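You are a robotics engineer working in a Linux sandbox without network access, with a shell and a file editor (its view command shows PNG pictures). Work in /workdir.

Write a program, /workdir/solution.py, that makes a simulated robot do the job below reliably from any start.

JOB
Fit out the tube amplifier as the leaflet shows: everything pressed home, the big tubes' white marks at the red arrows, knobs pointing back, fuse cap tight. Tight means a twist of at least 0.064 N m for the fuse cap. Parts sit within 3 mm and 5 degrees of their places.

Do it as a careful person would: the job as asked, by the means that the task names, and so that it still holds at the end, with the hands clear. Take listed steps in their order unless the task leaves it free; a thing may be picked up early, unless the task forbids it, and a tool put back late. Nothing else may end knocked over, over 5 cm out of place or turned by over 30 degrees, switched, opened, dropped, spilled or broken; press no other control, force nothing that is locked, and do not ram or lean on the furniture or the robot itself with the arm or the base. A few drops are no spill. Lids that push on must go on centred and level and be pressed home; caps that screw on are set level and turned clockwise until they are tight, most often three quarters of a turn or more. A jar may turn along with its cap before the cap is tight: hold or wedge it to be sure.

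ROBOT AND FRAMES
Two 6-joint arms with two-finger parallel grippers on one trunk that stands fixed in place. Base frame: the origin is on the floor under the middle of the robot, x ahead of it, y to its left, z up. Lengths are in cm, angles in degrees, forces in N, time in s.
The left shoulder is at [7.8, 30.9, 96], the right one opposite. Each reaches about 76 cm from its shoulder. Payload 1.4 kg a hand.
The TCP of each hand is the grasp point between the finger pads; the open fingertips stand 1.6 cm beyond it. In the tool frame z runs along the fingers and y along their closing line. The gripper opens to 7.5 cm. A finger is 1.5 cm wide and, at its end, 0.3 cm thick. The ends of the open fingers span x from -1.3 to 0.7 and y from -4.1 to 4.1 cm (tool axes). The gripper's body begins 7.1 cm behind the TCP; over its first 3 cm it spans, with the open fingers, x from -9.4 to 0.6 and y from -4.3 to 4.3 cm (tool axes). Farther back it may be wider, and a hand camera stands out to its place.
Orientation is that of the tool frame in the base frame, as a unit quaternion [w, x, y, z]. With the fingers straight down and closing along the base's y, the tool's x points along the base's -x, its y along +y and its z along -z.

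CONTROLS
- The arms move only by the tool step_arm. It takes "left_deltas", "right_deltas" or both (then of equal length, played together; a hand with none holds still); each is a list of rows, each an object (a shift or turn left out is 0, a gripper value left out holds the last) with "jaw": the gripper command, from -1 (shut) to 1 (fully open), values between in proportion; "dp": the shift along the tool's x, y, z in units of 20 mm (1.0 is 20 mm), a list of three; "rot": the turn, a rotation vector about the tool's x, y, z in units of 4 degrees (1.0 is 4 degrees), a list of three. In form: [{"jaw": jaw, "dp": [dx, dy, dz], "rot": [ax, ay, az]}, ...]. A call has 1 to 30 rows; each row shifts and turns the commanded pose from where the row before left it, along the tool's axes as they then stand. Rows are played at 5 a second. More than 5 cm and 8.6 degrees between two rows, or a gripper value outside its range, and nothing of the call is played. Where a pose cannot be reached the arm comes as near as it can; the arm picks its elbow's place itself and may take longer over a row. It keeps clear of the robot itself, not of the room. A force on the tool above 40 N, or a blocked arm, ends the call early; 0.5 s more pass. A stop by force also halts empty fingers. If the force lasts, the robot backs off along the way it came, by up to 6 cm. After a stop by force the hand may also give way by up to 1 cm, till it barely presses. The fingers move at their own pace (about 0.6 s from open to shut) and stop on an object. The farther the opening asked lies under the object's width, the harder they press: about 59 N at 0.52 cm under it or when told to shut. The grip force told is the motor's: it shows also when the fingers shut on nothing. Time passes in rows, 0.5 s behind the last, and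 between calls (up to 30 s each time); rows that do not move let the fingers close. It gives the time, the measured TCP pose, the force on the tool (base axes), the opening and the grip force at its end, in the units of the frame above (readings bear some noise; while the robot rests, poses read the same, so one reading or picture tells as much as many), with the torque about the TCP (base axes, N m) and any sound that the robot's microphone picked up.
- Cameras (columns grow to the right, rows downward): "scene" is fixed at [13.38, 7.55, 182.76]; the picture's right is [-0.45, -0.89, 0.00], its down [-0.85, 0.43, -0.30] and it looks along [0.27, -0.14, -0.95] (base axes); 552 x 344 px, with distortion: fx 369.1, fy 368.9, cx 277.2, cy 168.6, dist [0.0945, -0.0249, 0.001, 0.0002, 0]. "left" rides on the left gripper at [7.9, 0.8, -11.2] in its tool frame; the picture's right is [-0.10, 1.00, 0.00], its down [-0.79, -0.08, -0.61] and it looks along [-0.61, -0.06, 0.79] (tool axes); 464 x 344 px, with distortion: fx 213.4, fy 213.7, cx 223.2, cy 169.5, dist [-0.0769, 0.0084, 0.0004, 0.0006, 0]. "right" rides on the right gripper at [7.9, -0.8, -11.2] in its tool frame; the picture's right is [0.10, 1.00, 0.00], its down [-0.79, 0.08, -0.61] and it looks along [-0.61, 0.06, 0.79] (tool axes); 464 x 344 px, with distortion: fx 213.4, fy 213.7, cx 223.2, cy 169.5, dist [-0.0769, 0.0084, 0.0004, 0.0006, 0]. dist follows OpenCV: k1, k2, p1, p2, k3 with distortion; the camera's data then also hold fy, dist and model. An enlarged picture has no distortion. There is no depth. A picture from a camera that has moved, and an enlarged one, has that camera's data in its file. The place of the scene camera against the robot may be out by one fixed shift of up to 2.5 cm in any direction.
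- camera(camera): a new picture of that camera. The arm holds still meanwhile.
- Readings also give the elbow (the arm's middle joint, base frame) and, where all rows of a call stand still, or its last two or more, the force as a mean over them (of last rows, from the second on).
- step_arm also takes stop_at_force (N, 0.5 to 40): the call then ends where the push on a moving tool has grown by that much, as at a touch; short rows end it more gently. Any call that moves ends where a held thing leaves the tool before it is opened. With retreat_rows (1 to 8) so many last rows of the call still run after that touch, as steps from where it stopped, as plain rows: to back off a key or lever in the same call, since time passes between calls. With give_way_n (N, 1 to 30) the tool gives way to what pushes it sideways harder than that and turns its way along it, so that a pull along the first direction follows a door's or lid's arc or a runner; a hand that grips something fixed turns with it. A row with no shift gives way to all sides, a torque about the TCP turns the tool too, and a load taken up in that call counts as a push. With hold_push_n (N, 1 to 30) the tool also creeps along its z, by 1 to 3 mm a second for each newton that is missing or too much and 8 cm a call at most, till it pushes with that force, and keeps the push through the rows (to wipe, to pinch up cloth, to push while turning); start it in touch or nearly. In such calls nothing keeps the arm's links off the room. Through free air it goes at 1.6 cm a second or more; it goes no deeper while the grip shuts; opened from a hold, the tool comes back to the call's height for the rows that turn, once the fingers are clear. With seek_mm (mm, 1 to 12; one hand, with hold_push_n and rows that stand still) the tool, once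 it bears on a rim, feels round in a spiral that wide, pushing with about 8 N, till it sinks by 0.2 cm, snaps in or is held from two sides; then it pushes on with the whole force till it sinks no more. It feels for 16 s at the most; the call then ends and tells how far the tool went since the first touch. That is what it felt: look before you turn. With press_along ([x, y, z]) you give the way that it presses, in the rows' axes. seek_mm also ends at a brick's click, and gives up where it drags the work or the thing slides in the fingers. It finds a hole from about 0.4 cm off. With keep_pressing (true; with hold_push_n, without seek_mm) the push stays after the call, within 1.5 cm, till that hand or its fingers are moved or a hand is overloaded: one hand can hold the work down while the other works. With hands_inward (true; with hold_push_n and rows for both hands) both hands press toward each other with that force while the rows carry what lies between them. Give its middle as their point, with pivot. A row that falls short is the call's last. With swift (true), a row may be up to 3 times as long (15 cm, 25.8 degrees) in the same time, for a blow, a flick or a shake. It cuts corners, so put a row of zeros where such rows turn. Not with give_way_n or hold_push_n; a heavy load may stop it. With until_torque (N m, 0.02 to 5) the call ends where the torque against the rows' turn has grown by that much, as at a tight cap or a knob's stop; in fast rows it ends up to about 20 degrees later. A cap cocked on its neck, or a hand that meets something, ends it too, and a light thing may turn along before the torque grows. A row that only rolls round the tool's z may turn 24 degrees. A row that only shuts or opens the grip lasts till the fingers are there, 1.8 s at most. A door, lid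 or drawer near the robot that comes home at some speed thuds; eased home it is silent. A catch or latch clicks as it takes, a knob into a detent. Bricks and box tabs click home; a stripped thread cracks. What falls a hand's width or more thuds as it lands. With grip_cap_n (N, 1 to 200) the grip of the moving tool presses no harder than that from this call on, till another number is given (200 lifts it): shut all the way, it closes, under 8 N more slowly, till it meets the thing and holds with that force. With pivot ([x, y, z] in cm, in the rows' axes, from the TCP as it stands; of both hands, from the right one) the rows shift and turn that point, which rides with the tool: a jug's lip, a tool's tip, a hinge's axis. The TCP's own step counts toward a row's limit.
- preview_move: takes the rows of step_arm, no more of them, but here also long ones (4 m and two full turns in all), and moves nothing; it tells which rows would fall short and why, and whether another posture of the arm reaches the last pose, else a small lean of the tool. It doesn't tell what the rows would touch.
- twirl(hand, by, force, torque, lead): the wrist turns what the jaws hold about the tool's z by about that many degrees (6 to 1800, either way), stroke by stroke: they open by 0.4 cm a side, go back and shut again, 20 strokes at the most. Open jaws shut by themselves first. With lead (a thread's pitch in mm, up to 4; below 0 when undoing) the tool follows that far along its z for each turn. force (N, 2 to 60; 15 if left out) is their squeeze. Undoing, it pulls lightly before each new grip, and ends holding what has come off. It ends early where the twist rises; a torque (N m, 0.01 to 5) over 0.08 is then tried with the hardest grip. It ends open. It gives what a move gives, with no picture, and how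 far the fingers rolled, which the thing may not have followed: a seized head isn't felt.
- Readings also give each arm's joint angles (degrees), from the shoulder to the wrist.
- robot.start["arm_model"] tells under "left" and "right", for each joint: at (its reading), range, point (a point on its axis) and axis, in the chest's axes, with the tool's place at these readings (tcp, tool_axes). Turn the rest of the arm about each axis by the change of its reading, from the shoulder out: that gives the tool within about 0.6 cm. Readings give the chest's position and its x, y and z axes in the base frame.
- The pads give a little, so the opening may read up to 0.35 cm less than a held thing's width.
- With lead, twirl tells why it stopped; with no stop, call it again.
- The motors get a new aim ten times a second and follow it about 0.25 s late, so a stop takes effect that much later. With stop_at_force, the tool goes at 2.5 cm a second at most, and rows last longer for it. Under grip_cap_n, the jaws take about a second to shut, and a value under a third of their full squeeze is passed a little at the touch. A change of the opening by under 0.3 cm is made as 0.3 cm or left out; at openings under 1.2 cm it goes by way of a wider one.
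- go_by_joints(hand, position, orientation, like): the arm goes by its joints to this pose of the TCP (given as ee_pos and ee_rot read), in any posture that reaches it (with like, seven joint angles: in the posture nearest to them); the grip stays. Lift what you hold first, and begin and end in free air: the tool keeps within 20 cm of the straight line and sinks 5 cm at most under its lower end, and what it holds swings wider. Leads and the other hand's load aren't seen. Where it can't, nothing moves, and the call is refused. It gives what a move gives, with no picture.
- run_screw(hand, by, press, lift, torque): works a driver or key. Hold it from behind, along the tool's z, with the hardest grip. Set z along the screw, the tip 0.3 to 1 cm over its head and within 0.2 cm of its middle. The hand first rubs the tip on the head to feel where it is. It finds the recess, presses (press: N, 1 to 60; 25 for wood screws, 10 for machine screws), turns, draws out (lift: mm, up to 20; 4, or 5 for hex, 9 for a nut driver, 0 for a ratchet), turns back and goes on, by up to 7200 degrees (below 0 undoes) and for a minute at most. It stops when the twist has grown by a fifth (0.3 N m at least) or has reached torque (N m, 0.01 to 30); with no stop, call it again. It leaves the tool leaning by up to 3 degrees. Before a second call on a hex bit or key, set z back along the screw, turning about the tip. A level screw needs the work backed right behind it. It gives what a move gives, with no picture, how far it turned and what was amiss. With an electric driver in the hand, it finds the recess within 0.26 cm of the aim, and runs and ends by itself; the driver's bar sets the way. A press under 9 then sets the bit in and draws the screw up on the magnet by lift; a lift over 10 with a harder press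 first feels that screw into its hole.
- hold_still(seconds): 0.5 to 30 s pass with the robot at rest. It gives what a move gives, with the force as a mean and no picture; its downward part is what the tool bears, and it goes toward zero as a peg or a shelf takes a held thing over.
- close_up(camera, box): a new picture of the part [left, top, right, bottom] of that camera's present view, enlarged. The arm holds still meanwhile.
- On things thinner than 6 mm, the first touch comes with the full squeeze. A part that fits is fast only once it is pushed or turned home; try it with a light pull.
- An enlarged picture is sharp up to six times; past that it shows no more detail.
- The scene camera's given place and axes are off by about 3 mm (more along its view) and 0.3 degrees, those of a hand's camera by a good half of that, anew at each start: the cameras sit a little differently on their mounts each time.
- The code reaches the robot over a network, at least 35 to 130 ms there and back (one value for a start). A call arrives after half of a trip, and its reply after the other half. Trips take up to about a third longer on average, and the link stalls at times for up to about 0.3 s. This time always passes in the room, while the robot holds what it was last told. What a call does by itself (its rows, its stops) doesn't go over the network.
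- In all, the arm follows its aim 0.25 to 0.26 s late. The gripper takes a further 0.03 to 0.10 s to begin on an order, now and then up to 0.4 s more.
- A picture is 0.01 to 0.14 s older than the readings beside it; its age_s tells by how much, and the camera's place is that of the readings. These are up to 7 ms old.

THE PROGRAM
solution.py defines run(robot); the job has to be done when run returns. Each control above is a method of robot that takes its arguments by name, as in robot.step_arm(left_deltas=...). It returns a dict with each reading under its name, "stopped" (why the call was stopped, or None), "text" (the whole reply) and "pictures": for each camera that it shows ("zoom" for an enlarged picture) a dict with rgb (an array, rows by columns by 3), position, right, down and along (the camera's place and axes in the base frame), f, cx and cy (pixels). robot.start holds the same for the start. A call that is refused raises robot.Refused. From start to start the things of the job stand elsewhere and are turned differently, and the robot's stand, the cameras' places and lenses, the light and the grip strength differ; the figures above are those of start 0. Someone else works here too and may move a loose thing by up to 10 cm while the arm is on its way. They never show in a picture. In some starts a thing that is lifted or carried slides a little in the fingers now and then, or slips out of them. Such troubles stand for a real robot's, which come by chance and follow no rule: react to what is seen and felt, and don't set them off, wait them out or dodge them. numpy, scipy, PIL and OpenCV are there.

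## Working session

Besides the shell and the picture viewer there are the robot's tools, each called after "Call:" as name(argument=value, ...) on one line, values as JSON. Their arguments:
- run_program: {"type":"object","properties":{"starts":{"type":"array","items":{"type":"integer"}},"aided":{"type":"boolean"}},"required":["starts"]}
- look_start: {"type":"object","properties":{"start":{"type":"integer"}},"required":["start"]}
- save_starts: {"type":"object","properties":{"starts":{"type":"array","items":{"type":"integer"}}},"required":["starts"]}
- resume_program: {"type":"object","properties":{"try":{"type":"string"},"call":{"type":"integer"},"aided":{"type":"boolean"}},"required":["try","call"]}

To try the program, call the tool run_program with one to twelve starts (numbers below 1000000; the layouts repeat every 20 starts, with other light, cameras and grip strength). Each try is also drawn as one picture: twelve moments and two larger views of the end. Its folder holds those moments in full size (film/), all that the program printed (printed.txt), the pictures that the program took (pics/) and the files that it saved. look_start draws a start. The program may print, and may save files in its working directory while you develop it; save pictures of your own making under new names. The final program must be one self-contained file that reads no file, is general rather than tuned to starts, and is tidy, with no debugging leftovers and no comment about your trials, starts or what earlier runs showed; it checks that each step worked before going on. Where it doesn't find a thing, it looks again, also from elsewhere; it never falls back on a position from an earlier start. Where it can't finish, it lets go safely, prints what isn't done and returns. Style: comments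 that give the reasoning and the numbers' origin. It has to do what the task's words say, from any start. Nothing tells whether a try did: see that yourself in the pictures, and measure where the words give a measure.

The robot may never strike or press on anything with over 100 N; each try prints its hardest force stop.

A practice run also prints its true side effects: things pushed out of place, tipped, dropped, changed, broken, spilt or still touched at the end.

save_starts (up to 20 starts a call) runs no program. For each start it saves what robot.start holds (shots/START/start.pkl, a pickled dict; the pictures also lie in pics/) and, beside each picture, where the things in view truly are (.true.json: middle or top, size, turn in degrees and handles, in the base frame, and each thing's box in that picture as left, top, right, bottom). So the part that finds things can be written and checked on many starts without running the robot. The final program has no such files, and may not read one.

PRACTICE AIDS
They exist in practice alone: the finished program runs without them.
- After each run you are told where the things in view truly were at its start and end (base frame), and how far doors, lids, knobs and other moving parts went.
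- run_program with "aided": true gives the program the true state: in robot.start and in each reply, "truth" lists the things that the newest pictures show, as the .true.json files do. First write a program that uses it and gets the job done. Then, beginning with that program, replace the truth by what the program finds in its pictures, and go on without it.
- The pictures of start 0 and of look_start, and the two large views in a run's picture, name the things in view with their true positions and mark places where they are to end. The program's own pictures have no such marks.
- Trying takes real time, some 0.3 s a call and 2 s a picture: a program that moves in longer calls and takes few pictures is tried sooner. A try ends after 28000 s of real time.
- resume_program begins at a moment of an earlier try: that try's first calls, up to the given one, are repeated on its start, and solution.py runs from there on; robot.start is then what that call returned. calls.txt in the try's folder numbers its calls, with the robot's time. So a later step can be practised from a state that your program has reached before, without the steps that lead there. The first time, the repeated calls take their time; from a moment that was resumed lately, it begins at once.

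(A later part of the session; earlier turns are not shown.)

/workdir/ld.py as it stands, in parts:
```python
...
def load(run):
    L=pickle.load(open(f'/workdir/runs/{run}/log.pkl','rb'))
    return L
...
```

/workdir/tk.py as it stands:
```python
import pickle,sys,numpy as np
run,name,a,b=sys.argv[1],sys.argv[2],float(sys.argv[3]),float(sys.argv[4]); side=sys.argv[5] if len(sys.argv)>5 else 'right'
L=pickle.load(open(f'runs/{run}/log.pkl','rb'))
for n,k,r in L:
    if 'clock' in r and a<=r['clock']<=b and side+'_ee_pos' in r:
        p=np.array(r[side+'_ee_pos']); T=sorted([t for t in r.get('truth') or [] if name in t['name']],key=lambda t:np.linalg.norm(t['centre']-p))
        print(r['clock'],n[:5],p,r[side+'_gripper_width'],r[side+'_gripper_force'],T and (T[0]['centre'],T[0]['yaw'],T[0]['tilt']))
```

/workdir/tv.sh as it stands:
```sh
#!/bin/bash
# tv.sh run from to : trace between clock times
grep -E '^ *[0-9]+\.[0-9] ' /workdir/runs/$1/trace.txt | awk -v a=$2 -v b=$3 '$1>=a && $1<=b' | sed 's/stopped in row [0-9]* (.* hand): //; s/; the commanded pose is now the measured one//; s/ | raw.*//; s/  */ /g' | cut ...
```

```bash
cd /workdir && W=170 ./tv.sh 036_start209 60 175
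```

```text
 60.1 ===== output tube (0.0, 0.0) call 79
 60.1 survey left ((-13, 20, 15), 0, 10)
 63.0 inspect fuse True sh 0.90/52 [0.8] - [-4.47 21.51 -4.98] y-0.0 t0.3 err [ 0.02 0. -0.02] tyaw -90.0 tilt 0
 63.0 inspect output tube True sh 0.87/316 [1.5] M [-12.49 22.48 -4.73] y130.5 t0.3 err [-0.01 -0. 0.03] yaw 0.5 tilt 0
 63.0 inspect rectifier tube True sh 0.88/311 [1.1] M [-4.99 30. -4.77] y-144.7 t0.2 err [-0. -0. -0.01] yaw 0.3 tilt 0
 63.0 survey left ((-13, 27, 11), 0, 5)
 66.8 inspect fuse cap True sh 0.91/59 [1.6] - [ 2.08 24.03 -4.95] y0.0 t0.2 err [0.08 0.03 0.01] tyaw -90.0 tilt 0
 66.8 inspect output tube True sh 0.87/348 [1.1] M [-12.47 22.49 -4.74] y130.4 t0.2 err [ 0.01 -0.01 0.02] yaw 0.4 tilt 0
 66.8 inspect rectifier tube True sh 0.92/328 [1.2] M [-4.97 30. -4.75] y-144.7 t0.2 err [ 0.02 -0. 0.01] yaw 0.3 tilt 0
 66.8 survey right ((-13, 20, 15), 0, 10)
 75.7 inspect knob True sh 0.86/80 [1.1] M [-14.28 -12.78 -4.93] y24.6 t0.2 err [0.01 0.02 0.03] yaw -0.4 tilt 0
 75.7 inspect shield True sh 0.93/123 [1.2] - [ -5.99 -21.07 -4.94] y0.0 t0.1 err [0.01 0.03 0.02] tyaw -90.0 tilt 0
 75.7 inspect knob True sh 0.89/84 [1.1] M [-14.3 -24.37 -4.95] y64.9 t0.4 err [0. 0.03 0.01] yaw -0.1 tilt 0
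 75.7 inspect shield True sh 0.91/115 [1.1] - [ -5.99 -26.68 -4.95] y0.0 t0.0 err [0.01 0.02 0.01] tyaw -90.0 tilt 0
 75.7 inspect driver tube True sh 0.82/68 [3.0] - [ 1.54 -21.46 -4.46] y0.2 t0.8 err [ 0.01 0.02 -0. ] tyaw -90.0 tilt 0
 75.7 inspect knob True sh 0.90/83 [1.3] M [-14.3 -30.16 -4.94] y-14.9 t0.0 err [-0. 0.04 0.02] yaw 0.1 tilt 0
 75.7 inspect shield True sh 0.95/127 [0.9] - [ -6. -32.27 -4.96] y0.0 t0.1 err [ 0. 0.03 -0. ] tyaw -90.0 tilt 0
 75.7 inspect knob True sh 0.89/82 [1.1] M [-14.29 -18.58 -4.93] y-39.9 t0.1 err [0. 0.02 0.03] yaw 0.1 tilt 0
 75.7 survey right ((-13, 27, 11), 0, 5)
 80.1 inspect driver tube True sh 0.91/76 [0.7] - [ 1.49 -31.88 -4.48] y0.0 t0.4 err [-0.03 0.02 -0.02] tyaw -90.0 tilt 0
 80.1 inspect knob True sh 0.91/86 [0.5] M [-14.29 -12.78 -4.93] y24.7 t0.2 err [0. 0.02 0.03] yaw -0.3 tilt 0
 80.1 inspect shield True sh 0.94/101 [0.4] - [ -5.99 -21.08 -4.95] y0.0 t0.1 err [0.01 0.02 0.01] tyaw -90.0 tilt 0
 80.1 inspect knob True sh 0.89/83 [1.0] M [-14.31 -24.37 -4.94] y65.0 t0.6 err [-0.01 0.02 0.02] yaw 0.0 tilt 0
 80.1 inspect shield True sh 0.90/115 [0.3] - [ -5.99 -26.68 -4.95] y0.0 t0.0 err [0. 0.02 0.01] tyaw -90.0 tilt 0
 80.1 inspect driver tube True sh 0.83/69 [0.9] - [ 1.54 -21.48 -4.48] y0.2 t0.7 err [ 0. 0.01 -0.02] tyaw -90.0 tilt 0
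 80.1 inspect knob True sh 0.86/79 [0.4] M [-14.31 -30.16 -4.94] y-14.9 t0.0 err [-0.01 0.04 0.02] yaw 0.1 tilt 0
 80.1 inspect knob True sh 0.90/82 [1.0] M [-14.3 -18.58 -4.93] y-40.1 t0.2 err [-0. 0.02 0.03] yaw -0.1 tilt 0
 80.1 inspect driver tube True sh 0.93/77 [0.5] - [ 1.51 -26.69 -4.47] y-0.0 t0.3 err [-0.01 0.01 -0.01] tyaw -90.0 tilt 0
 80.1 survey right ((-10, 16, 11), 50, 5)
 85.9 inspect knob True sh 0.82/73 [0.8] M [-14.3 -12.78 -4.94] y24.7 t0.1 err [0. 0.01 0.02] yaw -0.3 tilt 0
 85.9 inspect shield True sh 0.96/125 [0.5] - [ -6. -21.09 -4.94] y0.0 t0.0 err [-0. 0.01 0.02] tyaw -90.0 tilt 0
 85.9 inspect knob True sh 0.93/90 [1.5] M [-14.3 -24.38 -4.94] y65.0 t0.4 err [-0.01 0.02 0.02] yaw 0.0 tilt 0
 85.9 inspect shield True sh 0.95/128 [0.4] - [ -6. -26.69 -4.94] y0.0 t0.0 err [0. 0.01 0.02] tyaw -90.0 tilt 0
 85.9 inspect driver tube True sh 0.83/69 [1.0] - [ 1.52 -21.49 -4.47] y0.1 t0.6 err [-0.01 0. -0.01] tyaw -90.0 tilt 0
 85.9 inspect knob True sh 0.91/84 [1.4] M [-14.31 -30.17 -4.92] y-14.9 t0.1 err [-0.01 0.03 0.04] yaw 0.1 tilt 0
 85.9 inspect knob True sh 0.86/81 [0.3] M [-14.3 -18.58 -4.92] y-40.0 t0.1 err [-0. 0.02 0.04] yaw -0.0 tilt 0
 85.9 inspect driver tube True sh 0.91/76 [0.7] - [ 1.5 -26.69 -4.46] y-0.1 t0.3 err [-0.02 0.01 0. ] tyaw -90.0 tilt 0
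 85.9 survey right ((-9, 33, 11), -55, 5)
 93.7 inspect shield True sh 0.98/125 [1.1] - [ -6.04 -21.08 -4.93] y0.0 t0.0 err [-0.04 0.01 0.03] tyaw -90.0 tilt 0
 93.7 inspect knob True sh 0.95/91 [1.4] M [-14.33 -24.38 -4.93] y65.0 t0.3 err [-0.03 0.01 0.03] yaw -0.0 tilt 0
 93.7 inspect shield True sh 0.90/111 [1.0] - [ -6.03 -26.68 -4.93] y0.0 t0.0 err [-0.03 0.02 0.03] tyaw -90.0 tilt 0
 93.7 inspect driver tube True sh 0.84/69 [1.7] - [ 1.47 -21.47 -4.45] y0.2 t0.6 err [-0.05 0.02 0.01] tyaw -90.0 tilt 0
 93.7 inspect knob True sh 0.90/82 [1.4] M [-14.33 -30.19 -4.93] y-14.9 t0.1 err [-0.03 0.02 0.03] yaw 0.1 tilt 0
 93.7 inspect shield True sh 0.93/121 [0.8] - [ -6.03 -32.26 -4.95] y0.0 t0.1 err [-0.03 0.04 0.01] tyaw -90.0 tilt 0
 93.7 inspect knob True sh 0.99/78 [1.3] M [-14.33 -18.59 -4.92] y-40.0 t0.1 err [-0.03 0.01 0.04] yaw -0.0 tilt 0
 93.7 inspect driver tube True sh 0.92/71 [1.3] - [ 1.46 -26.68 -4.45] y-0.0 t0.3 err [-0.05 0.02 0.01] tyaw -90.0 tilt 0
 93.7 survey left ((-10, 16, 11), 50, 5)
 103.3 RESYNC [ 0.13 0.57 -1.58 0.83 0.29 0.57]
 103.3 inspect fuse cap True sh 0.91/58 [1.6] - [ 2.03 24.04 -4.95] y0.1 t0.2 err [0.02 0.04 0.01] tyaw -90.0 tilt 0
 103.3 inspect fuse True sh 0.88/53 [1.1] - [-4.5 21.52 -4.97] y0.0 t0.2 err [-0.01 0.02 -0.01] tyaw -90.0 tilt 0
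 103.3 inspect output tube True sh 0.89/300 [1.8] - [-12.51 22.48 -4.75] y130.4 t0.2 err [-0.02 -0.01 0.01] yaw 0.4 tilt 0
 103.3 inspect rectifier tube True sh 0.90/318 [1.3] M [-5. 30.01 -4.75] y-144.8 t0.2 err [-0.02 0.01 0.01] yaw 0.2 tilt 0
 103.3 survey left ((-9, 33, 11), -55, 5)
 110.5 inspect fuse cap True sh 0.74/44 [4.5] - [ 2.03 24. -4.91] y-0.3 t0.6 err [0.02 0. 0.05] tyaw -90.0 tilt 0
 110.5 inspect fuse True sh 0.98/59 [1.6] - [-4.49 21.5 -4.94] y-0.0 t0.2 err [ 0.01 -0.01 0.02] tyaw -90.0 tilt 0
 110.5 inspect output tube True sh 0.95/296 [1.4] M [-12.49 22.46 -4.74] y130.3 t0.2 err [-0. -0.02 0.02] yaw 0.3 tilt 0
 110.5 inspect rectifier tube True sh 0.83/252 [1.4] - [-5. 29.99 -4.75] y-144.8 t0.2 err [-0.01 -0.01 0.01] yaw 0.2 tilt 0
 110.5 choose ('[-12.49 22.46 -4.74] y130.3 t0.2', 'left', (-70, 40, 180.0))
 118.4 inspect output tube True sh 0.92/356 [0.8] M [-12.48 22.46 -4.73] y130.2 t0.2 err [ 0.01 -0.02 0.03] yaw 0.2 tilt 0
 118.4 inspect fuse True sh 0.80/48 [1.4] - [-4.49 21.5 -4.93] y-0.1 t0.2 err [ 0.01 -0. 0.03] tyaw -90.0 tilt 0
 124.1 inspect output tube True sh 0.78/265 [1.4] M [-12.49 22.46 -4.73] y130.1 t0.4 err [-0. -0.01 0.03] yaw 0.1 tilt 0
 129.0 taken 3.06 inside [ 2.85 -0.07 3.57]
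 131.2 watch sh 0.84/289 [1.4] M [-12.46 22.4 -1.44] y130.3 t1.0 err [-0.03 -0.04 0.02] yaw 0.3 tilt 0
 137.5 watch sh 0.87/300 [1.6] M [0.01 0.78 3.77] y179.9 t1.5 err [ 0.01 0. -0.07] yaw -0.1 tilt 2
 144.2 watch sh 0.87/299 [1.5] M [-0.05 0.11 1.88] y180.0 t0.4 err [-0.03 -0.01 -0.06] yaw -0.0 tilt 1
 149.5 land [0.04 0.03 1.24] F [-2.5 2.6 -1.3]
 150.7 aim [-0.09 0.09 0.19] F [ 0.6 -0.9 1.9]
 152.2 aim [0.04 0.04 0.37] F [-0.3 -0.2 -0.1]
 152.2 watch sh 0.85/295 [2.0] M [ 0.05 -0. 0.4 ] y-179.9 t0.4 err [ 0.02 0.01 -0.04] yaw 0.1 tilt 0
 156.0 aim [-0.16 0.01 -0.07] F [-2.4 1.4 9.3]
 157.4 aim [-0.19 0.03 -0.14] F [-3.1 0.9 12.4]
 159.6 !! 217 None snap 20
 161.1 aim [ 0.09 -0.07 0.08] F [-0.7 -0.9 3.9]
 162.3 bore [ 0.09 -0.06 0.12] F [ 1.2 -0.9 0.2]
 162.3 pressed True slip [ 0.02 -0.03 0.01]
 163.8 aim [ 0.15 -0.08 0.16] F [ 0.6 -0.3 3.5]
 168.4 RESYNC [-0.08 2.7 -5.4 4.71 -0.01 0.3 ]
 168.4 inspect output tube True sh 0.86/319 [0.2] M [ 0.04 -0.02 0.07] y179.7 t0.2 err [ 0.03 -0.01 -0.07] yaw -0.3 tilt 0
 168.4 ===== output tube (0.0, 6.5) call 226
 168.4 survey left ((-13, 20, 15), 0, 10)
 172.3 inspect fuse True sh 0.91/53 [0.5] - [-4.49 21.5 -4.93] y-0.1 t0.2 err [0.01 0. 0.03] tyaw -90.0 tilt 0
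 172.3 inspect rectifier tube True sh 0.90/322 [0.8] M [-5. 29.99 -4.76] y-144.8 t0.2 err [-0.01 -0.02 0. ] yaw 0.2 tilt 0
 172.3 survey left ((-13, 27, 11), 0, 5)
```

```bash
cd /workdir && grep -n "===== fuse cap" runs/036_start201/trace.txt; W=190 ./tv.sh 036_start201 $(grep "===== fuse cap" runs/036_start201/trace.txt | head -1 | awk '{print $1}') 780 | head -70
```

```text
234: 679.7 ===== fuse cap (-6.6, 13.0) call 491
 679.7 inspect fuse True sh 0.85/34 [0.6] - [-6.59 12.97 -0. ] y-0.0 t1.0 err [-0.11 -0.01 -0.04] tyaw -143.0 tilt 0
 679.7 ===== fuse cap (-6.6, 13.0) call 491
 679.7 choose ('[ 1.98 23.92 -4.93] y-0.0 t0.1', 'left', (-60, 35, np.float64(-0.02174271325807126)))
 685.4 look True sh 0.81/369 inn [ 0.06 -0.31 0.2 0.15 -0.07 -0.14]
 685.4 inspect fuse cap True sh 0.75/48 [1.3] - [ 1.98 23.93 -4.94] y0.0 t0.2 err [-0.13 -0.08 0.02] tyaw -90.0 tilt 0
 690.2 look True sh 0.69/149 inn [0.02 0.13 0. 0.09 0.05 0.23]
 690.2 inspect fuse cap True sh 0.81/53 [1.6] - [ 2. 23.95 -4.97] y-0.0 t0.2 err [-0.1 -0.06 -0.01] tyaw -90.0 tilt 0
 697.4 taken 1.98 inside [1.1 0.11 2.12]
 699.6 facing -60.134997134995196
 705.2 send 17 [0.07 0.29 4.45] lean [ 0.39 -0.41] F [ 1.9 -0.5 0.5] (array([-0.1 , 0. , 5.54]), 1)
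 705.2 watch sh 0.80/53 [1.0] - [-6.78 13.07 4.35] y-0.2 t0.5 err [-0.07 0.06 0.01] tyaw -91.0 tilt 1
 707.1 send 4 [ 0.12 -0.01 3.9 ] lean [-0.08 -0.16] F [-0.7 0.6 -0.4] (array([0.3 , 0. , 5.14]), 0)
 709.5 send 9 [ 0.22 -0.04 4.17] lean [-0.43 -0.02] F [ 1.5 0.3 -0.7] (array([0.4 , 0.1 , 5.44]), 0)
 709.5 watch sh 0.72/48 [1.3] - [-6.32 13.15 4.23] y0.3 t0.4 err [-0.13 0.05 -0.01] tyaw -90.0 tilt 0
 712.6 send 10 [ 0.03 -0.05 2.06] lean [ 5.8 -10.15] F [-1.4 1. 0.1] (array([ 0.2 , -0.2 , 3.14]), 12)
 715.9 send 13 [-0.2 0.34 1.78] lean [ 6.49 -10.89] F [-0.1 -2. 2.4] (array([ 0.2 , -0.1 , 3.04]), 10)
 717.5 send 5 [-0.01 0.21 1.97] lean [ 6.12 -10.63] F [-1.9 1.2 0.2] (array([ 0.2 , -0.1 , 3.04]), 10)
 717.5 aim [-0.01 0.21 1.97] F [-1.9 1.2 0.2]
 719.9 send 9 [0.07 0.08 1.87] lean [-0.13 -0.45] F [ 1.6 -0.6 1.4] (array([0.1 , 0. , 2.94]), 0)
 721.8 send 7 [0.03 0.08 1.76] lean [ 0.01 -0.51] F [ 0.8 -1. 3.1] (array([0.1 , 0. , 2.94]), 0)
 723.4 send 5 [0.06 0.04 1.83] lean [-0.15 -0.51] F [ 0.6 -0.2 0.2] (array([0.1 , 0. , 2.94]), 0)
 723.4 aim [0.06 0.04 1.83] F [ 0.6 -0.2 0.2]
 723.4 sweep (40, -80, 35)
 723.4 M [ 0.15 -0.03 -0.03] F [ 0.6 -0.2 0.2] 1.95 err [ 0.78 -1.26 -1.32] tyaw -94.0 tilt 0
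 740.5 M [-0.05 0.11 0.02] F [-1.4 0. 0.8] 2.0 err [ 0.23 -1.47 -1.72] tyaw 146.0 tilt 0
 758.1 M [-0.06 0.1 0.05] F [0.8 0.3 0. ] 1.98 err [ 0.18 -1.34 -1.68] tyaw 27.0 tilt 0
 775.8 M [-0.12 0.05 0.01] F [-0.8 -0.2 0.6] 2.0 err [ 0.16 -1.29 -1.94] tyaw -92.0 tilt 0
```

```bash
cd /workdir && W=170 ./tv.sh 036_start209 0 60.1 | grep -v -E "inspect (knob|shield|driver|fuse)"; python3 tk.py 036_start209 output 25 62 left
```

```text
 0.0 ===== output tube (0.0, 0.0) call 0
 0.0 survey right ((-13, 20, 15), 0, 10)
 4.8 look True sh 0.97/793 inn [ 0.39 1.62 1.84 -1.74 1.1 0.22]
 4.8 survey right ((-13, 27, 11), 0, 5)
 14.2 survey left ((-13, 20, 15), 0, 10)
 25.5 look True sh 0.94/790 inn [ 0.38 1.72 2.22 -1.92 -2. 2.77]
 25.5 inspect output tube True sh 0.84/330 [0.9] M [-12.54 22.49 -4.81] y130.4 t0.0 err [-0.04 -0.01 -0.05] yaw 0.4 tilt 0
 25.5 inspect rectifier tube True sh 0.87/301 [0.9] M [-5.05 30.02 -4.81] y-144.7 t0.0 err [-0.05 0.02 -0.05] yaw 0.3 tilt 0
 25.5 inspect output tube True sh 0.86/352 [0.9] M [-12.56 30. -4.81] y-159.8 t0.1 err [-0.06 -0.01 -0.05] yaw 0.2 tilt 0
 25.5 survey left ((-13, 27, 11), 0, 5)
 31.1 inspect output tube True sh 0.86/339 [1.4] M [-12.49 22.49 -4.81] y130.3 t0.0 err [ 0.01 -0.01 -0.05] yaw 0.3 tilt 0
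 31.1 inspect rectifier tube True sh 0.92/268 [2.0] M [-5. 30.01 -4.78] y-144.9 t0.1 err [-0. 0.01 -0.02] yaw 0.1 tilt 0
 31.1 inspect output tube True sh 0.84/328 [1.6] M [-12.51 29.99 -4.8 ] y-159.9 t0.1 err [-0.01 -0.01 -0.04] yaw 0.1 tilt 0
 31.1 choose ('[-12.51 29.99 -4.8 ] y-159.9 t0.1', 'left', (-30, 40, 180.0))
 39.5 look True sh 0.76/522 inn [-0.31 0.13 0.2 -0.53 0.47 -0.15]
 39.5 inspect output tube True sh 0.87/317 [1.8] M [-12.51 29.96 -4.75] y-160.1 t0.1 err [-0.02 -0.04 0.01] yaw -0.1 tilt 0
 39.5 inspect output tube True sh 0.90/316 [2.7] M [-12.49 22.47 -4.73] y130.2 t0.3 err [-0.01 -0.01 0.03] yaw 0.2 tilt 0
 39.5 inspect rectifier tube True sh 0.89/260 [1.8] M [-4.98 30. -4.75] y-144.6 t0.2 err [ 0.01 -0. 0.01] yaw 0.4 tilt 0
 45.7 look True sh 0.68/314 inn [-0.12 0.03 0.06 -0.06 0.15 0.08]
 45.7 inspect output tube True sh 0.77/247 [2.1] M [-12.5 29.96 -4.72] y-160.3 t0.3 err [-0.03 -0.03 0.04] yaw -0.3 tilt 0
 50.3 taken 3.01 inside [3.02 0.01 3.44]
 52.4 look True sh 0.70/380 inn [ 0.01 -0.01 -0.01 0.02 -0. 0.02]
 52.4 watch sh 0.82/264 [0.9] M [-12.66 29.89 -1.29] y-161.1 t0.6 err [-0.08 0.03 0.07] yaw -0.1 tilt 1
 57.0 !! 77 the held thing left the tool None 
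 57.0 TROUBLE send the part has slipped out of the fingers
 57.0 RECOVER
 58.6 aim [-12.7 29.88 10.52] F [-0.2 0.1 -0.3]
 60.1 ===== output tube (0.0, 0.0) call 79
 60.1 survey left ((-13, 20, 15), 0, 10)
25.5 step_ [45.28 21.88 97.25] 7.5 0.1 ([45.5, 22.5, 80.7], -140.0, 0)
31.1 step_ [45.23 27.04 91.33] 7.5 0.1 ([45.5, 30.0, 80.7], -70.0, 0)
39.5 step_ [45.31 29.98 88.02] 4.3 0.1 ([45.5, 30.0, 80.7], -70.0, 0)
43.4 step_ [45.72 29.88 79.8 ] 4.3 0.1 ([45.5, 30.0, 80.7], -70.0, 0)
45.7 step_ [45.61 29.93 79.65] 4.3 0.0 ([45.5, 30.0, 80.7], -70.0, 0)
49.1 step_ [45.82 29.75 79.9 ] 4.3 0.0 ([45.5, 30.0, 80.7], -70.0, 0)
50.3 step_ [45.82 29.73 79.9 ] 3.01 54.4 ([45.5, 29.9, 80.7], -71.0, 0)
52.4 step_ [45.75 29.84 83.38] 2.98 54.4 ([45.4, 29.9, 84.1], -71.0, 1)
57.0 step_ [45.76 29.85 95.26] 0.0 26.7 ([45.5, 22.5, 80.7], -140.0, 0)
58.6 step_ [45.76 29.81 95.23] 0.0 27.1 ([45.5, 22.5, 80.7], -140.0, 0)
60.1 step_ [45.66 29.89 97.01] 0.0 27.0 ([45.5, 22.5, 80.7], -140.0, 0)
```

View /workdir/runs/036_start209/film.png

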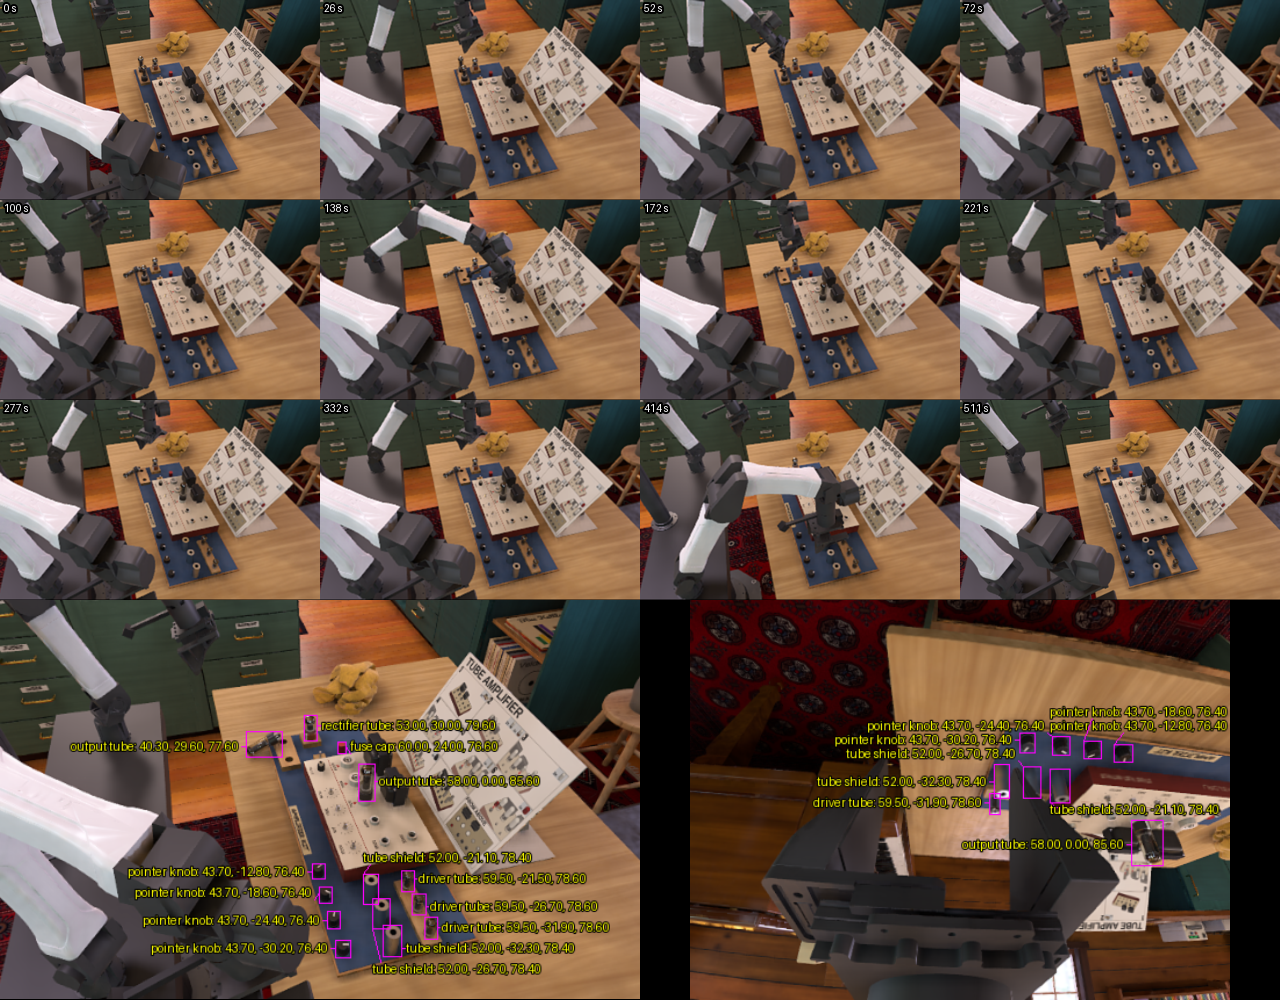

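```bash
cd /workdir && grep -l "left the tool" runs/*/trace.txt | while read f; do echo $f; grep -B3 -A1 "left the tool" $f | cut -c1-130; done; echo; grep -l SLID runs/*/trace.txt | while read f; do echo $f $(grep -m1 SLID $f | cut -c1-100); done; python3 - <<'E'
import pickle
L=pickle.load(open('/workdir/runs/036_start209/log.pkl','rb'))
for n,k,r in L:
    if 'clock' in r and 56<r['clock']<58: print(r['text'][:1500])
for n,k,r in L[::-1]:
    T=[t for t in r.get('truth') or [] if 'output' in t['name'] and t['centre'][0]<44]
    if T: print(T); break
E
```

```text
runs/022_start15/trace.txt
 384.9 look True sh 0.53/219 inn [ 0.02 -0.13 -0.28 -0.26  0.15 -0.  ]
 384.9 watch sh 0.76/49 [3.1] - [-7.4  12.53  2.11] y84.3 t2.0 err [0.04 0.04 0.17] tyaw -11.0 tilt 1 | raw [ 0.05  0.01 -0.08 -0.
 391.2 land [-0.74 -0.31  2.41] F [  1.2  -3.  -24.9]
 392.5 !! 295 stopped in row 4 (left hand): the held thing left the tool; the commanded pose is now the measured one None
 392.5 Traceback (most recent call last):
runs/022_start16/trace.txt
 455.2  aim [-0.11 -0.11  2.31] F [ 0.3 -0.5  0. ]
 455.2 RESULT 1 0 [0.01 0.05 2.23] [-0.31  0.07  2.21] [-0.16  0.    2.31] [-0.5  2.2  5.2]
 461.8 watch sh 0.75/49 [3.4] - [-6.47 12.87  3.74] y84.9 t0.2 err [0.02 0.17 0.  ] tyaw 9.0 tilt 1 | raw [-0.03 -0.05 -0.03 -0.24
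 465.5 !! 354 stopped in row 3 (left hand): the held thing left the tool; the commanded pose is now the measured one None
 465.5 Traceback (most recent call last):
runs/033_start47/trace.txt
1309.7 bar 25.5
1311.6 bar 26.1
1311.6 taken 1.93 inside [ 1.19 -0.01  2.33]
1316.0 !! 863 stopped in row 5 (right hand): the held thing left the tool; the commanded pose is now the measured one None 
1316.0 TROUBLE enter the part has slipped out of the fingers
runs/034_start48/trace.txt
1437.3 bar 65.1
1439.0 bar 66.1
1439.0 taken 1.96 inside [1.06 0.06 2.33]
1443.8 !! 969 stopped in row 5 (right hand): the held thing left the tool; the commanded pose is now the measured one thud 
1443.8 TROUBLE enter the part has slipped out of the fingers
runs/036_start209/trace.txt
  50.3 taken 3.01 inside [3.02 0.01 3.44]
  52.4 look True sh 0.70/380 inn [ 0.01 -0.01 -0.01  0.02 -0.    0.02]
  52.4 watch sh 0.82/264   [0.9] M [-12.66  29.89  -1.29] y-161.1 t0.6 err [-0.08  0.03  0.07] yaw -0.1 tilt 1 | raw [-0.01  0.01 
  57.0 !! 77 stopped in row 5 (left hand): the held thing left the tool; the commanded pose is now the measured one None 
  57.0 TROUBLE send the part has slipped out of the fingers

runs/026_start36/trace.txt 118.8 watch sh 0.76/236 [None, 0.65] SLID [36.8, 4.3] M [-0.62 7.01 2.07] y175.8 t14.6 err [-0.11
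runs/031_start118/trace.txt 375.2 watch sh 0.91/30 [0.78, 0.88] SLID [40.4, 5.6] - [-0.14 -6.76 -1.55] y0.0 t3.2 err [-0.14 -0.
runs/031_start132/trace.txt 318.6 watch sh 0.72/43 SLID [9.6, 1.5] - [-0.63 -7.06 3.36] y0.1 t13.1 err [ 0.17 0.15 -0.05] ty
runs/032_start118/trace.txt 171.4 watch sh 0.53/154 [None, 0.56] SLID [34.9, 6.6] - [1.81 5.7 2.03] y-179.2 t16.4 err [ 0.39 -
runs/032_start32/trace.txt 715.0 watch sh 0.69/44 SLID [14.0, 1.7] - [-6.44 12.84 3.24] y1.2 t16.3 err [ 0.1 -0.04 -0.05] t
runs/032_start43/trace.txt 121.5 watch sh 0.89/308 [0.55, 0.85] SLID [27.4, 3.4] M [0.01 6.64 2.48] y173.1 t0.9 err [-0.12 0.
runs/032_start44/trace.txt 204.2 watch sh 0.74/223 [0.76, 0.7] SLID [8.7, 1.0] M [-0.05 14.08 3.52] y-176.6 t2.6 err [-0.07
runs/033_start118/trace.txt 70.3 watch sh 0.89/295 [None, 0.85] SLID [51.7, 3.6] M [-12.76 29.97 -1.47] y-159.2 t0.8 err [-0
runs/033_start32/trace.txt 66.4 watch sh 0.87/302 [None, 0.82] SLID [50.7, 3.5] M [-12.67 30.05 -1.28] y-159.6 t1.3 err [-0
runs/033_start45/trace.txt 53.6 watch sh 0.89/318 [None, 0.84] SLID [50.1, 3.5] M [-12.8 30.04 -1.4 ] y-159.7 t1.0 err [-0
runs/033_start47/trace.txt 50.0 watch sh 0.89/311 [None, 0.84] SLID [48.2, 3.5] M [-12.79 29.98 -1.39] y-159.4 t0.7 err [-0
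runs/034_start118/trace.txt 71.6 watch sh 0.88/286 [None, 0.86] SLID [51.5, 3.6] M [-12.83 29.98 -1.51] y-158.9 t1.3 err [-0
runs/034_start32/trace.txt 71.2 watch sh 0.88/304 [None, 0.85] SLID [50.2, 3.5] M [-12.77 30.05 -1.24] y-159.8 t1.4 err [-0
runs/034_start48/trace.txt 54.2 watch sh 0.81/259 [None, 0.8] SLID [50.7, 3.5] M [-12.5 30.01 -1.39] y-159.8 t2.0 err [-0.
runs/034_start49/trace.txt 55.8 watch sh 0.90/297 [None, 0.9] SLID [50.6, 3.6] M [-12.51 30.05 -1.34] y-159.2 t2.0 err [-0.
clock: 57.0
left_ee_pos: [45.76, 29.85, 95.26]
left_ee_rot: [0.325, 0.265, 0.905, -0.075]
left_wrist_force: [-1.1, -1.0, -0.8]
left_moment: [0.02, -0.03, 0.0]
left_gripper_width: 0.0
left_gripper_force: 26.7
left_joint angles: [-5.2, 6.1, 0.0, 109.4, 30.7, 69.2, -31.5]
left_elbow: [10.8, 30.41, 122.2]
right_ee_pos: [26.72, -44.72, 98.15]
right_ee_rot: [0.199, 0.0, 0.98, -0.003]
right_wrist_force: [0.9, -0.4, 0.8]
right_moment: [-0.05, 0.03, 0.01]
right_gripper_width: 7.5
right_gripper_force: 0.1
right_joint angles: [-38.6, -13.5, 0.0, 116.1, 58.8, 76.2, -36.3]
right_elbow: [2.7, -27.39, 121.7]
left joints allow a turn about the tool's z of: [80.0, -150.0]
chest position: [0.01, 0.01, 95.99]
chest axes: [[1.0, 0.0, 0.0], [0.0, 1.0, 0.0], [0.0, 0.0, 1.0]]
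stopped in row 5 (left hand): the held thing left the tool; the commanded pose is now the measured one
[{'name': 'output tube', 'centre': [40.3, 29.6, 77.6], 'size': [3.3, 3.3, 10.2], 'yaw': -92.0, 'tilt': 114, 'foot_top_z': [73.7, 81.4]}]
```

```bash
cd /workdir; cat src/a_geom.py src/b_edges.py; cat runs/035_start201/pics/519_left.json | head -c 600
```

```text
"""Fits out the tube amplifier in the leaflet's order: big tubes, drivers, shields, fuse, fuse cap, knobs.

The sockets forgive about 1 mm, while the arms' readings are off by several millimetres and degrees. So the kit
itself serves as the yardstick: before every grasp and every insertion the hand's camera fits the kit's edges,
and a filter learns from that how the arm truly stands. Each part is found in the pictures, measured again in the
fingers, felt into its place, pressed until it snaps and looked at once more. A step that fails is tried anew
from what the pictures then show.
"""
from contextlib import suppress
from dataclasses import dataclass
from functools import lru_cache

import cv2
import numpy as np
from scipy.spatial.transform import Rotation

UP = np.array([0.0, 0.0, 1.0])


# ------------------------------------------------------------------ poses
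# A pose is a 4x4 matrix; lengths are in cm, angles in radians unless a name or comment says degrees.

def turn(vector):
    return cv2.Rodrigues(np.asarray(vector, float))[0]


def turn_z(degrees):
    return turn([0.0, 0.0, np.radians(degrees)])


def turn_vector(matrix):
    return Rotation.from_matrix(matrix).as_rotvec()


def pose(rotation=None, position=(0.0, 0.0, 0.0)):
    T = np.eye(4)
    if rotation is not None:
        T[:3, :3] = rotation
    T[:3, 3] = position
    return T


def inverse(T):
    return pose(T[:3, :3].T, -T[:3, :3].T @ T[:3, 3])


def apply(T, points):
    return np.asarray(points, float) @ T[:3, :3].T + T[:3, 3]


def moved(T, step):
    """T shifted by step[:3] and turned about its own origin by step[3:], both in the outer frame's axes."""
    return pose(turn(step[3:]) @ T[:3, :3], T[:3, 3] + step[:3])


def lifted(T, height):
    return pose(T[:3, :3], T[:3, 3] + height * UP)


def gap(T, U):
    """The step that takes U to T."""
    return np.r_[T[:3, 3] - U[:3, 3], turn_vector(T[:3, :3] @ U[:3, :3].T)]


def spreads(across, up, lean, twist):
    """A pose's covariance from its spreads: cm sideways and upward, degrees of lean and of turn."""
    return np.diag(np.r_[across, across, up, np.radians([lean, lean, twist])] ** 2)


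def unit(v):
    return v / np.maximum(np.linalg.norm(v, axis=-1, keepdims=True), 1e-12)


def yaw_of(T):
    """Where a pose's x points, in degrees round the vertical."""
    return np.degrees(np.arctan2(T[1, 0], T[0, 0]))


def wrap(degrees):
    return (degrees + 180.0) % 360.0 - 180.0


# ------------------------------------------------------------------ pictures and edge fitting

class Shot:
    """One picture with its lens. Where the camera stood is kept apart, since that is what gets fitted."""

    def __init__(self, picture):
        self.rgb = np.ascontiguousarray(picture["rgb"]).astype(np.float32)
        self.f = np.array([picture["f"], picture.get("fy", picture["f"])], float)
        self.centre = np.array([picture["cx"], picture["cy"]], float)
        self.dist = np.asarray(picture.get("dist", np.zeros(5)), float)
        axes = np.array([picture["right"], picture["down"], picture["along"]], float).T
        self.told = pose(Rotation.from_matrix(axes).as_matrix(), picture["position"])
        self.size = np.array(self.rgb.shape[1::-1])

    def pixels(self, seen):
        """Pixels of points given in the camera's frame."""
        xy = seen[..., :2] / np.maximum(seen[..., 2:], 0.5)
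        if self.dist.any():
            k1, k2, p1, p2, k3 = self.dist
            x, y = xy[..., 0], xy[..., 1]
            r2 = np.minimum(x * x + y * y, 2.5)      # the lens polynomial folds back outside the picture
            k = 1 + r2 * (k1 + r2 * (k2 + r2 * k3))
            xy = np.stack([x * k + 2 * p1 * x * y + p2 * (r2 + 2 * x * x),
                           y * k + 2 * p2 * x * y + p1 * (r2 + 2 * y * y)], -1)
        return xy * self.f + self.centre

    def holds(self, pixels, margin=3):
        return ((pixels >= margin) & (pixels <= self.size - 1 - margin)).all(-1)

    def sample(self, pixels):
        grid = pixels.reshape(len(pixels), -1, 2).astype(np.float32)
        values = cv2.remap(self.rgb, grid, None, cv2.INTER_LINEAR, borderMode=cv2.BORDER_REPLICATE)
        return values.reshape(pixels.shape[:-1] + (3,))


# What an edge looks like from its left to its right, going along it: any step in colour, a dark
# line, a step to the darker or the lighter, or a step away from the mat's blue.
STEP, DARK_LINE, DARKER, LIGHTER, LESS_BLUE = range(5)


class Edges:
    """Sample points on edges: place, direction, look, width (for lines), weight and the side they face."""

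    def __init__(self, points=(), along=(), look=STEP, width=0.0, weight=1.0, facing=(0, 0, 0)):
        self.points = np.reshape(points, (-1, 3)).astype(float)
        count = len(self.points)
        self.along = np.broadcast_to(np.reshape(along, (-1, 3)), (count, 3))
        self.facing = np.broadcast_to(np.reshape(facing, (-1, 3)), (count, 3))
        self.look, self.width, self.weight = (np.broadcast_to(v, count) for v in (look, width, weight))

    def fields(self):
        return self.points, self.along, self.look, self.width, self.weight, self.facing

    def __getitem__(self, keep):
        return Edges(*(field[keep] for field in self.fields()))

    def __len__(self):
        return len(self.points)

    def placed(self, T):
        R = T[:3, :3]
        return Edges(apply(T, self.points), self.along @ R.T, self.look, self.width, self.weight, self.facing @ R.T)


def joined(pieces):
    return Edges(*(np.concatenate(field) for field in zip(*(piece.fields() for piece in pieces))))


def line(a, b, pitch=0.5, **style):
    a, b = np.asarray(a, float), np.asarray(b, float)
    count = max(1, round(np.linalg.norm(b - a) / pitch))
    return Edges(a + np.outer((np.arange(count) + 0.5) / count, b - a), unit(b - a), **style)


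def circle(centre, radius, count=16, side=0, **style):
    """A level circle, anticlockwise from above. side=1: seen only on the near side, as at a cylinder's foot."""
    angle = (np.arange(count) + 0.5) * 2 * np.pi / count
    out = np.stack([np.cos(angle), np.sin(angle), 0 * angle], 1)
    return Edges(np.asarray(centre, float) + radius * out, np.cross(UP, out), facing=side * out, **style)


def edge_response(shot, at, normal, look, width, reach):
    """How well each place within reach (pixels) across an edge fits that edge's look."""
    pad = 6
    across = np.arange(-reach - pad, reach + pad + 1, dtype=np.float32)
    tangent = normal[:, ::-1] * [1, -1]
    grid = (at[:, None, None] + across[:, None, None] * normal[:, None, None]
            + np.array([-1.5, 0, 1.5])[:, None] * tangent[:, None, None])
    colour = shot.sample(grid).mean(2)
    level = colour.mean(2)
    scale = 25 + cv2.blur(level, (5, 1))       # contrast is taken against the local brightness, for sun and shade

    def filtered(values, kernel):
        return cv2.filter2D(values, -1, np.float32([kernel]))

    slope = filtered(colour, [-0.25, -0.75, 0, 0.75, 0.25]) / scale[..., None]
    response = np.select([look[:, None] == kind for kind in (DARKER, LIGHTER, LESS_BLUE)],
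                         [-slope.mean(2), slope.mean(2), slope[..., 0] - slope[..., 2]],
                         np.linalg.norm(slope, axis=2) / 1.7)
    lines = look == DARK_LINE
    sigmas = np.clip(np.round(width * 0.45), 1, 3)
    for sigma in np.unique(sigmas[lines]):
        rows = lines & (sigmas == sigma)
        x = np.arange(-pad, pad + 1) / sigma
        kernel = (x * x - 1) * np.exp(-x * x / 2)
        kernel -= kernel.mean()
        response[rows] = filtered(level[rows], 3 * kernel / np.abs(kernel).sum()) / scale[rows]
    return response[:, pad:-pad]


def edge_candidates(response, count=3, floor=0.035):
    """Offsets (sub-pixel) and strengths of the strongest peaks in each row."""
    before, here, after = response[:, :-2], response[:, 1:-1], response[:, 2:]
    peak = np.where((here >= before) & (here > after) & (here > floor), here, 0)
    best = np.argsort(-peak, axis=1)[:, :count]
    a, b, c, strength = (np.take_along_axis(v, best, 1) for v in (before, here, after, peak))
    offset = best + 1 - response.shape[1] // 2 + 0.5 * (a - c) / np.minimum(a - 2 * b + c, -1e-6)
    strength = np.where(strength > 0.3 * strength[:, :1], strength, 0)
    return np.where(strength > 0, offset, 1e4), strength


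def project_edges(shot, edges):
    """For edges in the camera's frame: pixels, the normals to their right, and line widths in pixels."""
    at = shot.pixels(edges.points)
    tangent = unit(shot.pixels(edges.points + 0.01 * edges.along) - at)
    return at, tangent[:, ::-1] * [-1, 1], edges.width * shot.f[0] / np.maximum(edges.points[:, 2], 1)


@dataclass
class Fit:
    x: np.ndarray               # the parameters
    information: np.ndarray     # the inverse of their covariance
    share: float                # the share of the samples that lie on an edge
    hits: int                   # and their number

    def beats(self, other):
        """Whether this fit is clearly the better. The share alone would favour poses that hide much of the model."""
        return self.share > other.share + 0.04 and self.hits > other.hits


def fit_edges(shots, model, x, prior_x, prior_information, reaches=(8, 4, 3)):
    """Fits parameters x so that model(x), edges in the camera's frame, lies on the pictures' edges.

    model(x, chosen) returns the edges and a token for the samples that are in view; with that token passed
    back it returns the same samples, which keeps the differences for the Jacobian consistent.
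    Each sample keeps a few candidate edges and follows the nearest, under a Tukey weight.
    """
    x = np.array(x, float)
    information, share, hits = prior_information, 0.0, 0
    for reach in reaches:
        edges, chosen = model(x, None)
        nudged = [model(x + 1e-4 * e, chosen)[0].points for e in np.eye(len(x))]
        rows = []
        for shot in shots:
            at, normal, width = project_edges(shot, edges)
            keep = shot.holds(at) & (edges.points[:, 2] > 3)
            if keep.any():
                at, normal = at[keep], normal[keep]
                slope = np.stack([((shot.pixels(p[keep]) - at) * normal).sum(1) / 1e-4 for p in nudged], 1)
                found = edge_candidates(edge_response(shot, at, normal, edges.look[keep], width[keep], reach + 1))
                rows.append((slope, *found, edges.weight[keep]))
        if not rows:
            return Fit(x, prior_information, 0.0, 0)
        slope, offset, strength, weight = (np.concatenate(v) for v in zip(*rows))
        step = np.zeros(len(x))
        for limit in np.geomspace(reach + 1, max(1.2, reach / 3), 8):
            miss = offset - (slope @ step)[:, None]
            nearest = np.argmin(np.abs(miss), 1)[:, None]
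            miss, power = (np.take_along_axis(v, nearest, 1)[:, 0] for v in (miss, strength))
            # One sample is good to about 0.6 px, allowing for errors that neighbours share.
            w = weight * np.minimum(power / 0.12, 1) * np.clip(1 - (miss / limit) ** 2, 0, 1) ** 2 / 0.6 ** 2
            information = prior_information + slope.T @ (w[:, None] * slope)
            step += np.linalg.solve(information, slope.T @ (w * miss) + prior_information @ (prior_x - x - step))
        x += step
        agree = np.abs(miss) < 1.0
        share, hits = float(np.average(agree, weights=weight)), int(agree.sum())
    return Fit(x, information, share, hits)


def search_edges(shot, model, x, covariance, reach, tries=3):
    """Rough parameters for fit_edges where the guess x may be off by up to reach pixels.

    Every sample's response across its edge is tabled once; clouds of parameters drawn from the covariance
    are scored against that table and narrowed round their best members. Gives one guess for each try.
    """
    edges, chosen = model(x, None)
    at, normal, width = project_edges(shot, edges)
    keep = shot.holds(at) & (edges.points[:, 2] > 3)
    if keep.sum() < 8:
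        return [x]
    at, normal = at[keep], normal[keep]
    slope = np.stack([((shot.pixels(model(x + 1e-4 * e, chosen)[0].points[keep]) - at) * normal).sum(1) / 1e-4
                      for e in np.eye(len(x))], 1).astype(np.float32)
    response = np.clip(edge_response(shot, at, normal, edges.look[keep], width[keep], reach), 0, 0.2)
    response = (response * edges.weight[keep, None]).astype(np.float32)
    tables = []
    for blur in (7, 5, 5, 3, 3, 1):
        table = cv2.blur(cv2.dilate(response, np.ones((1, blur))), (blur + 2, 1))
        table -= 0.7 * cv2.blur(table, (31, 1))       # busy surroundings must not count as a match
        table[:, [0, -1]] = 0
        tables.append(table)
    random = np.random.default_rng(0)
    precision, guesses = np.linalg.inv(covariance), []
    for _ in range(tries):
        cloud = random.multivariate_normal(np.zeros(len(x)), covariance, 6000)
        for table in tables:
            column = np.clip(cloud.astype(np.float32) @ slope.T + reach + 0.5, 0, 2 * reach).astype(int)
            score = table[np.arange(len(at)), column].mean(1) - 2e-4 * ((cloud @ precision) * cloud).sum(1)
            best = cloud[np.argsort(-score)[:40]]
            scatter = random.multivariate_normal(np.zeros(len(x)), 0.3 * np.cov(best.T) + 1e-3 * covariance, 2000)
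            cloud = np.vstack([best, best[random.integers(0, 20, 2000)] + scatter])
        guesses.append(x + best[0])
    return guesses


def locate_edges(shots, model, x, covariance, reach):
    """Searches in the first picture, fits every guess to all pictures and keeps the one that agrees best."""
    precision = np.linalg.inv(covariance)
    fits = []
    for guess in search_edges(shots[0], model, x, covariance, reach):
        rough = fit_edges(shots[:1], model, guess, x, precision, (6, 4))
        fits.append(fit_edges(shots, model, rough.x, x, precision, (5, 3)))
    return max(fits, key=lambda fit: fit.hits)
{"position": [42.76, 23.66, 89.2], "right": [0.787, 0.6065, 0.1133], "down": [-0.1009, -0.0546, 0.9934], "along": [0.6087, -0.7932, 0.0182], "f": 213.4, "cx": 223.2, "cy": 169.5, "fy": 213.7, "dist": [-0.0769, 0.0084, 0.0004, 0.0006, 0], "model": "radial", "age_s": 0.019}
```

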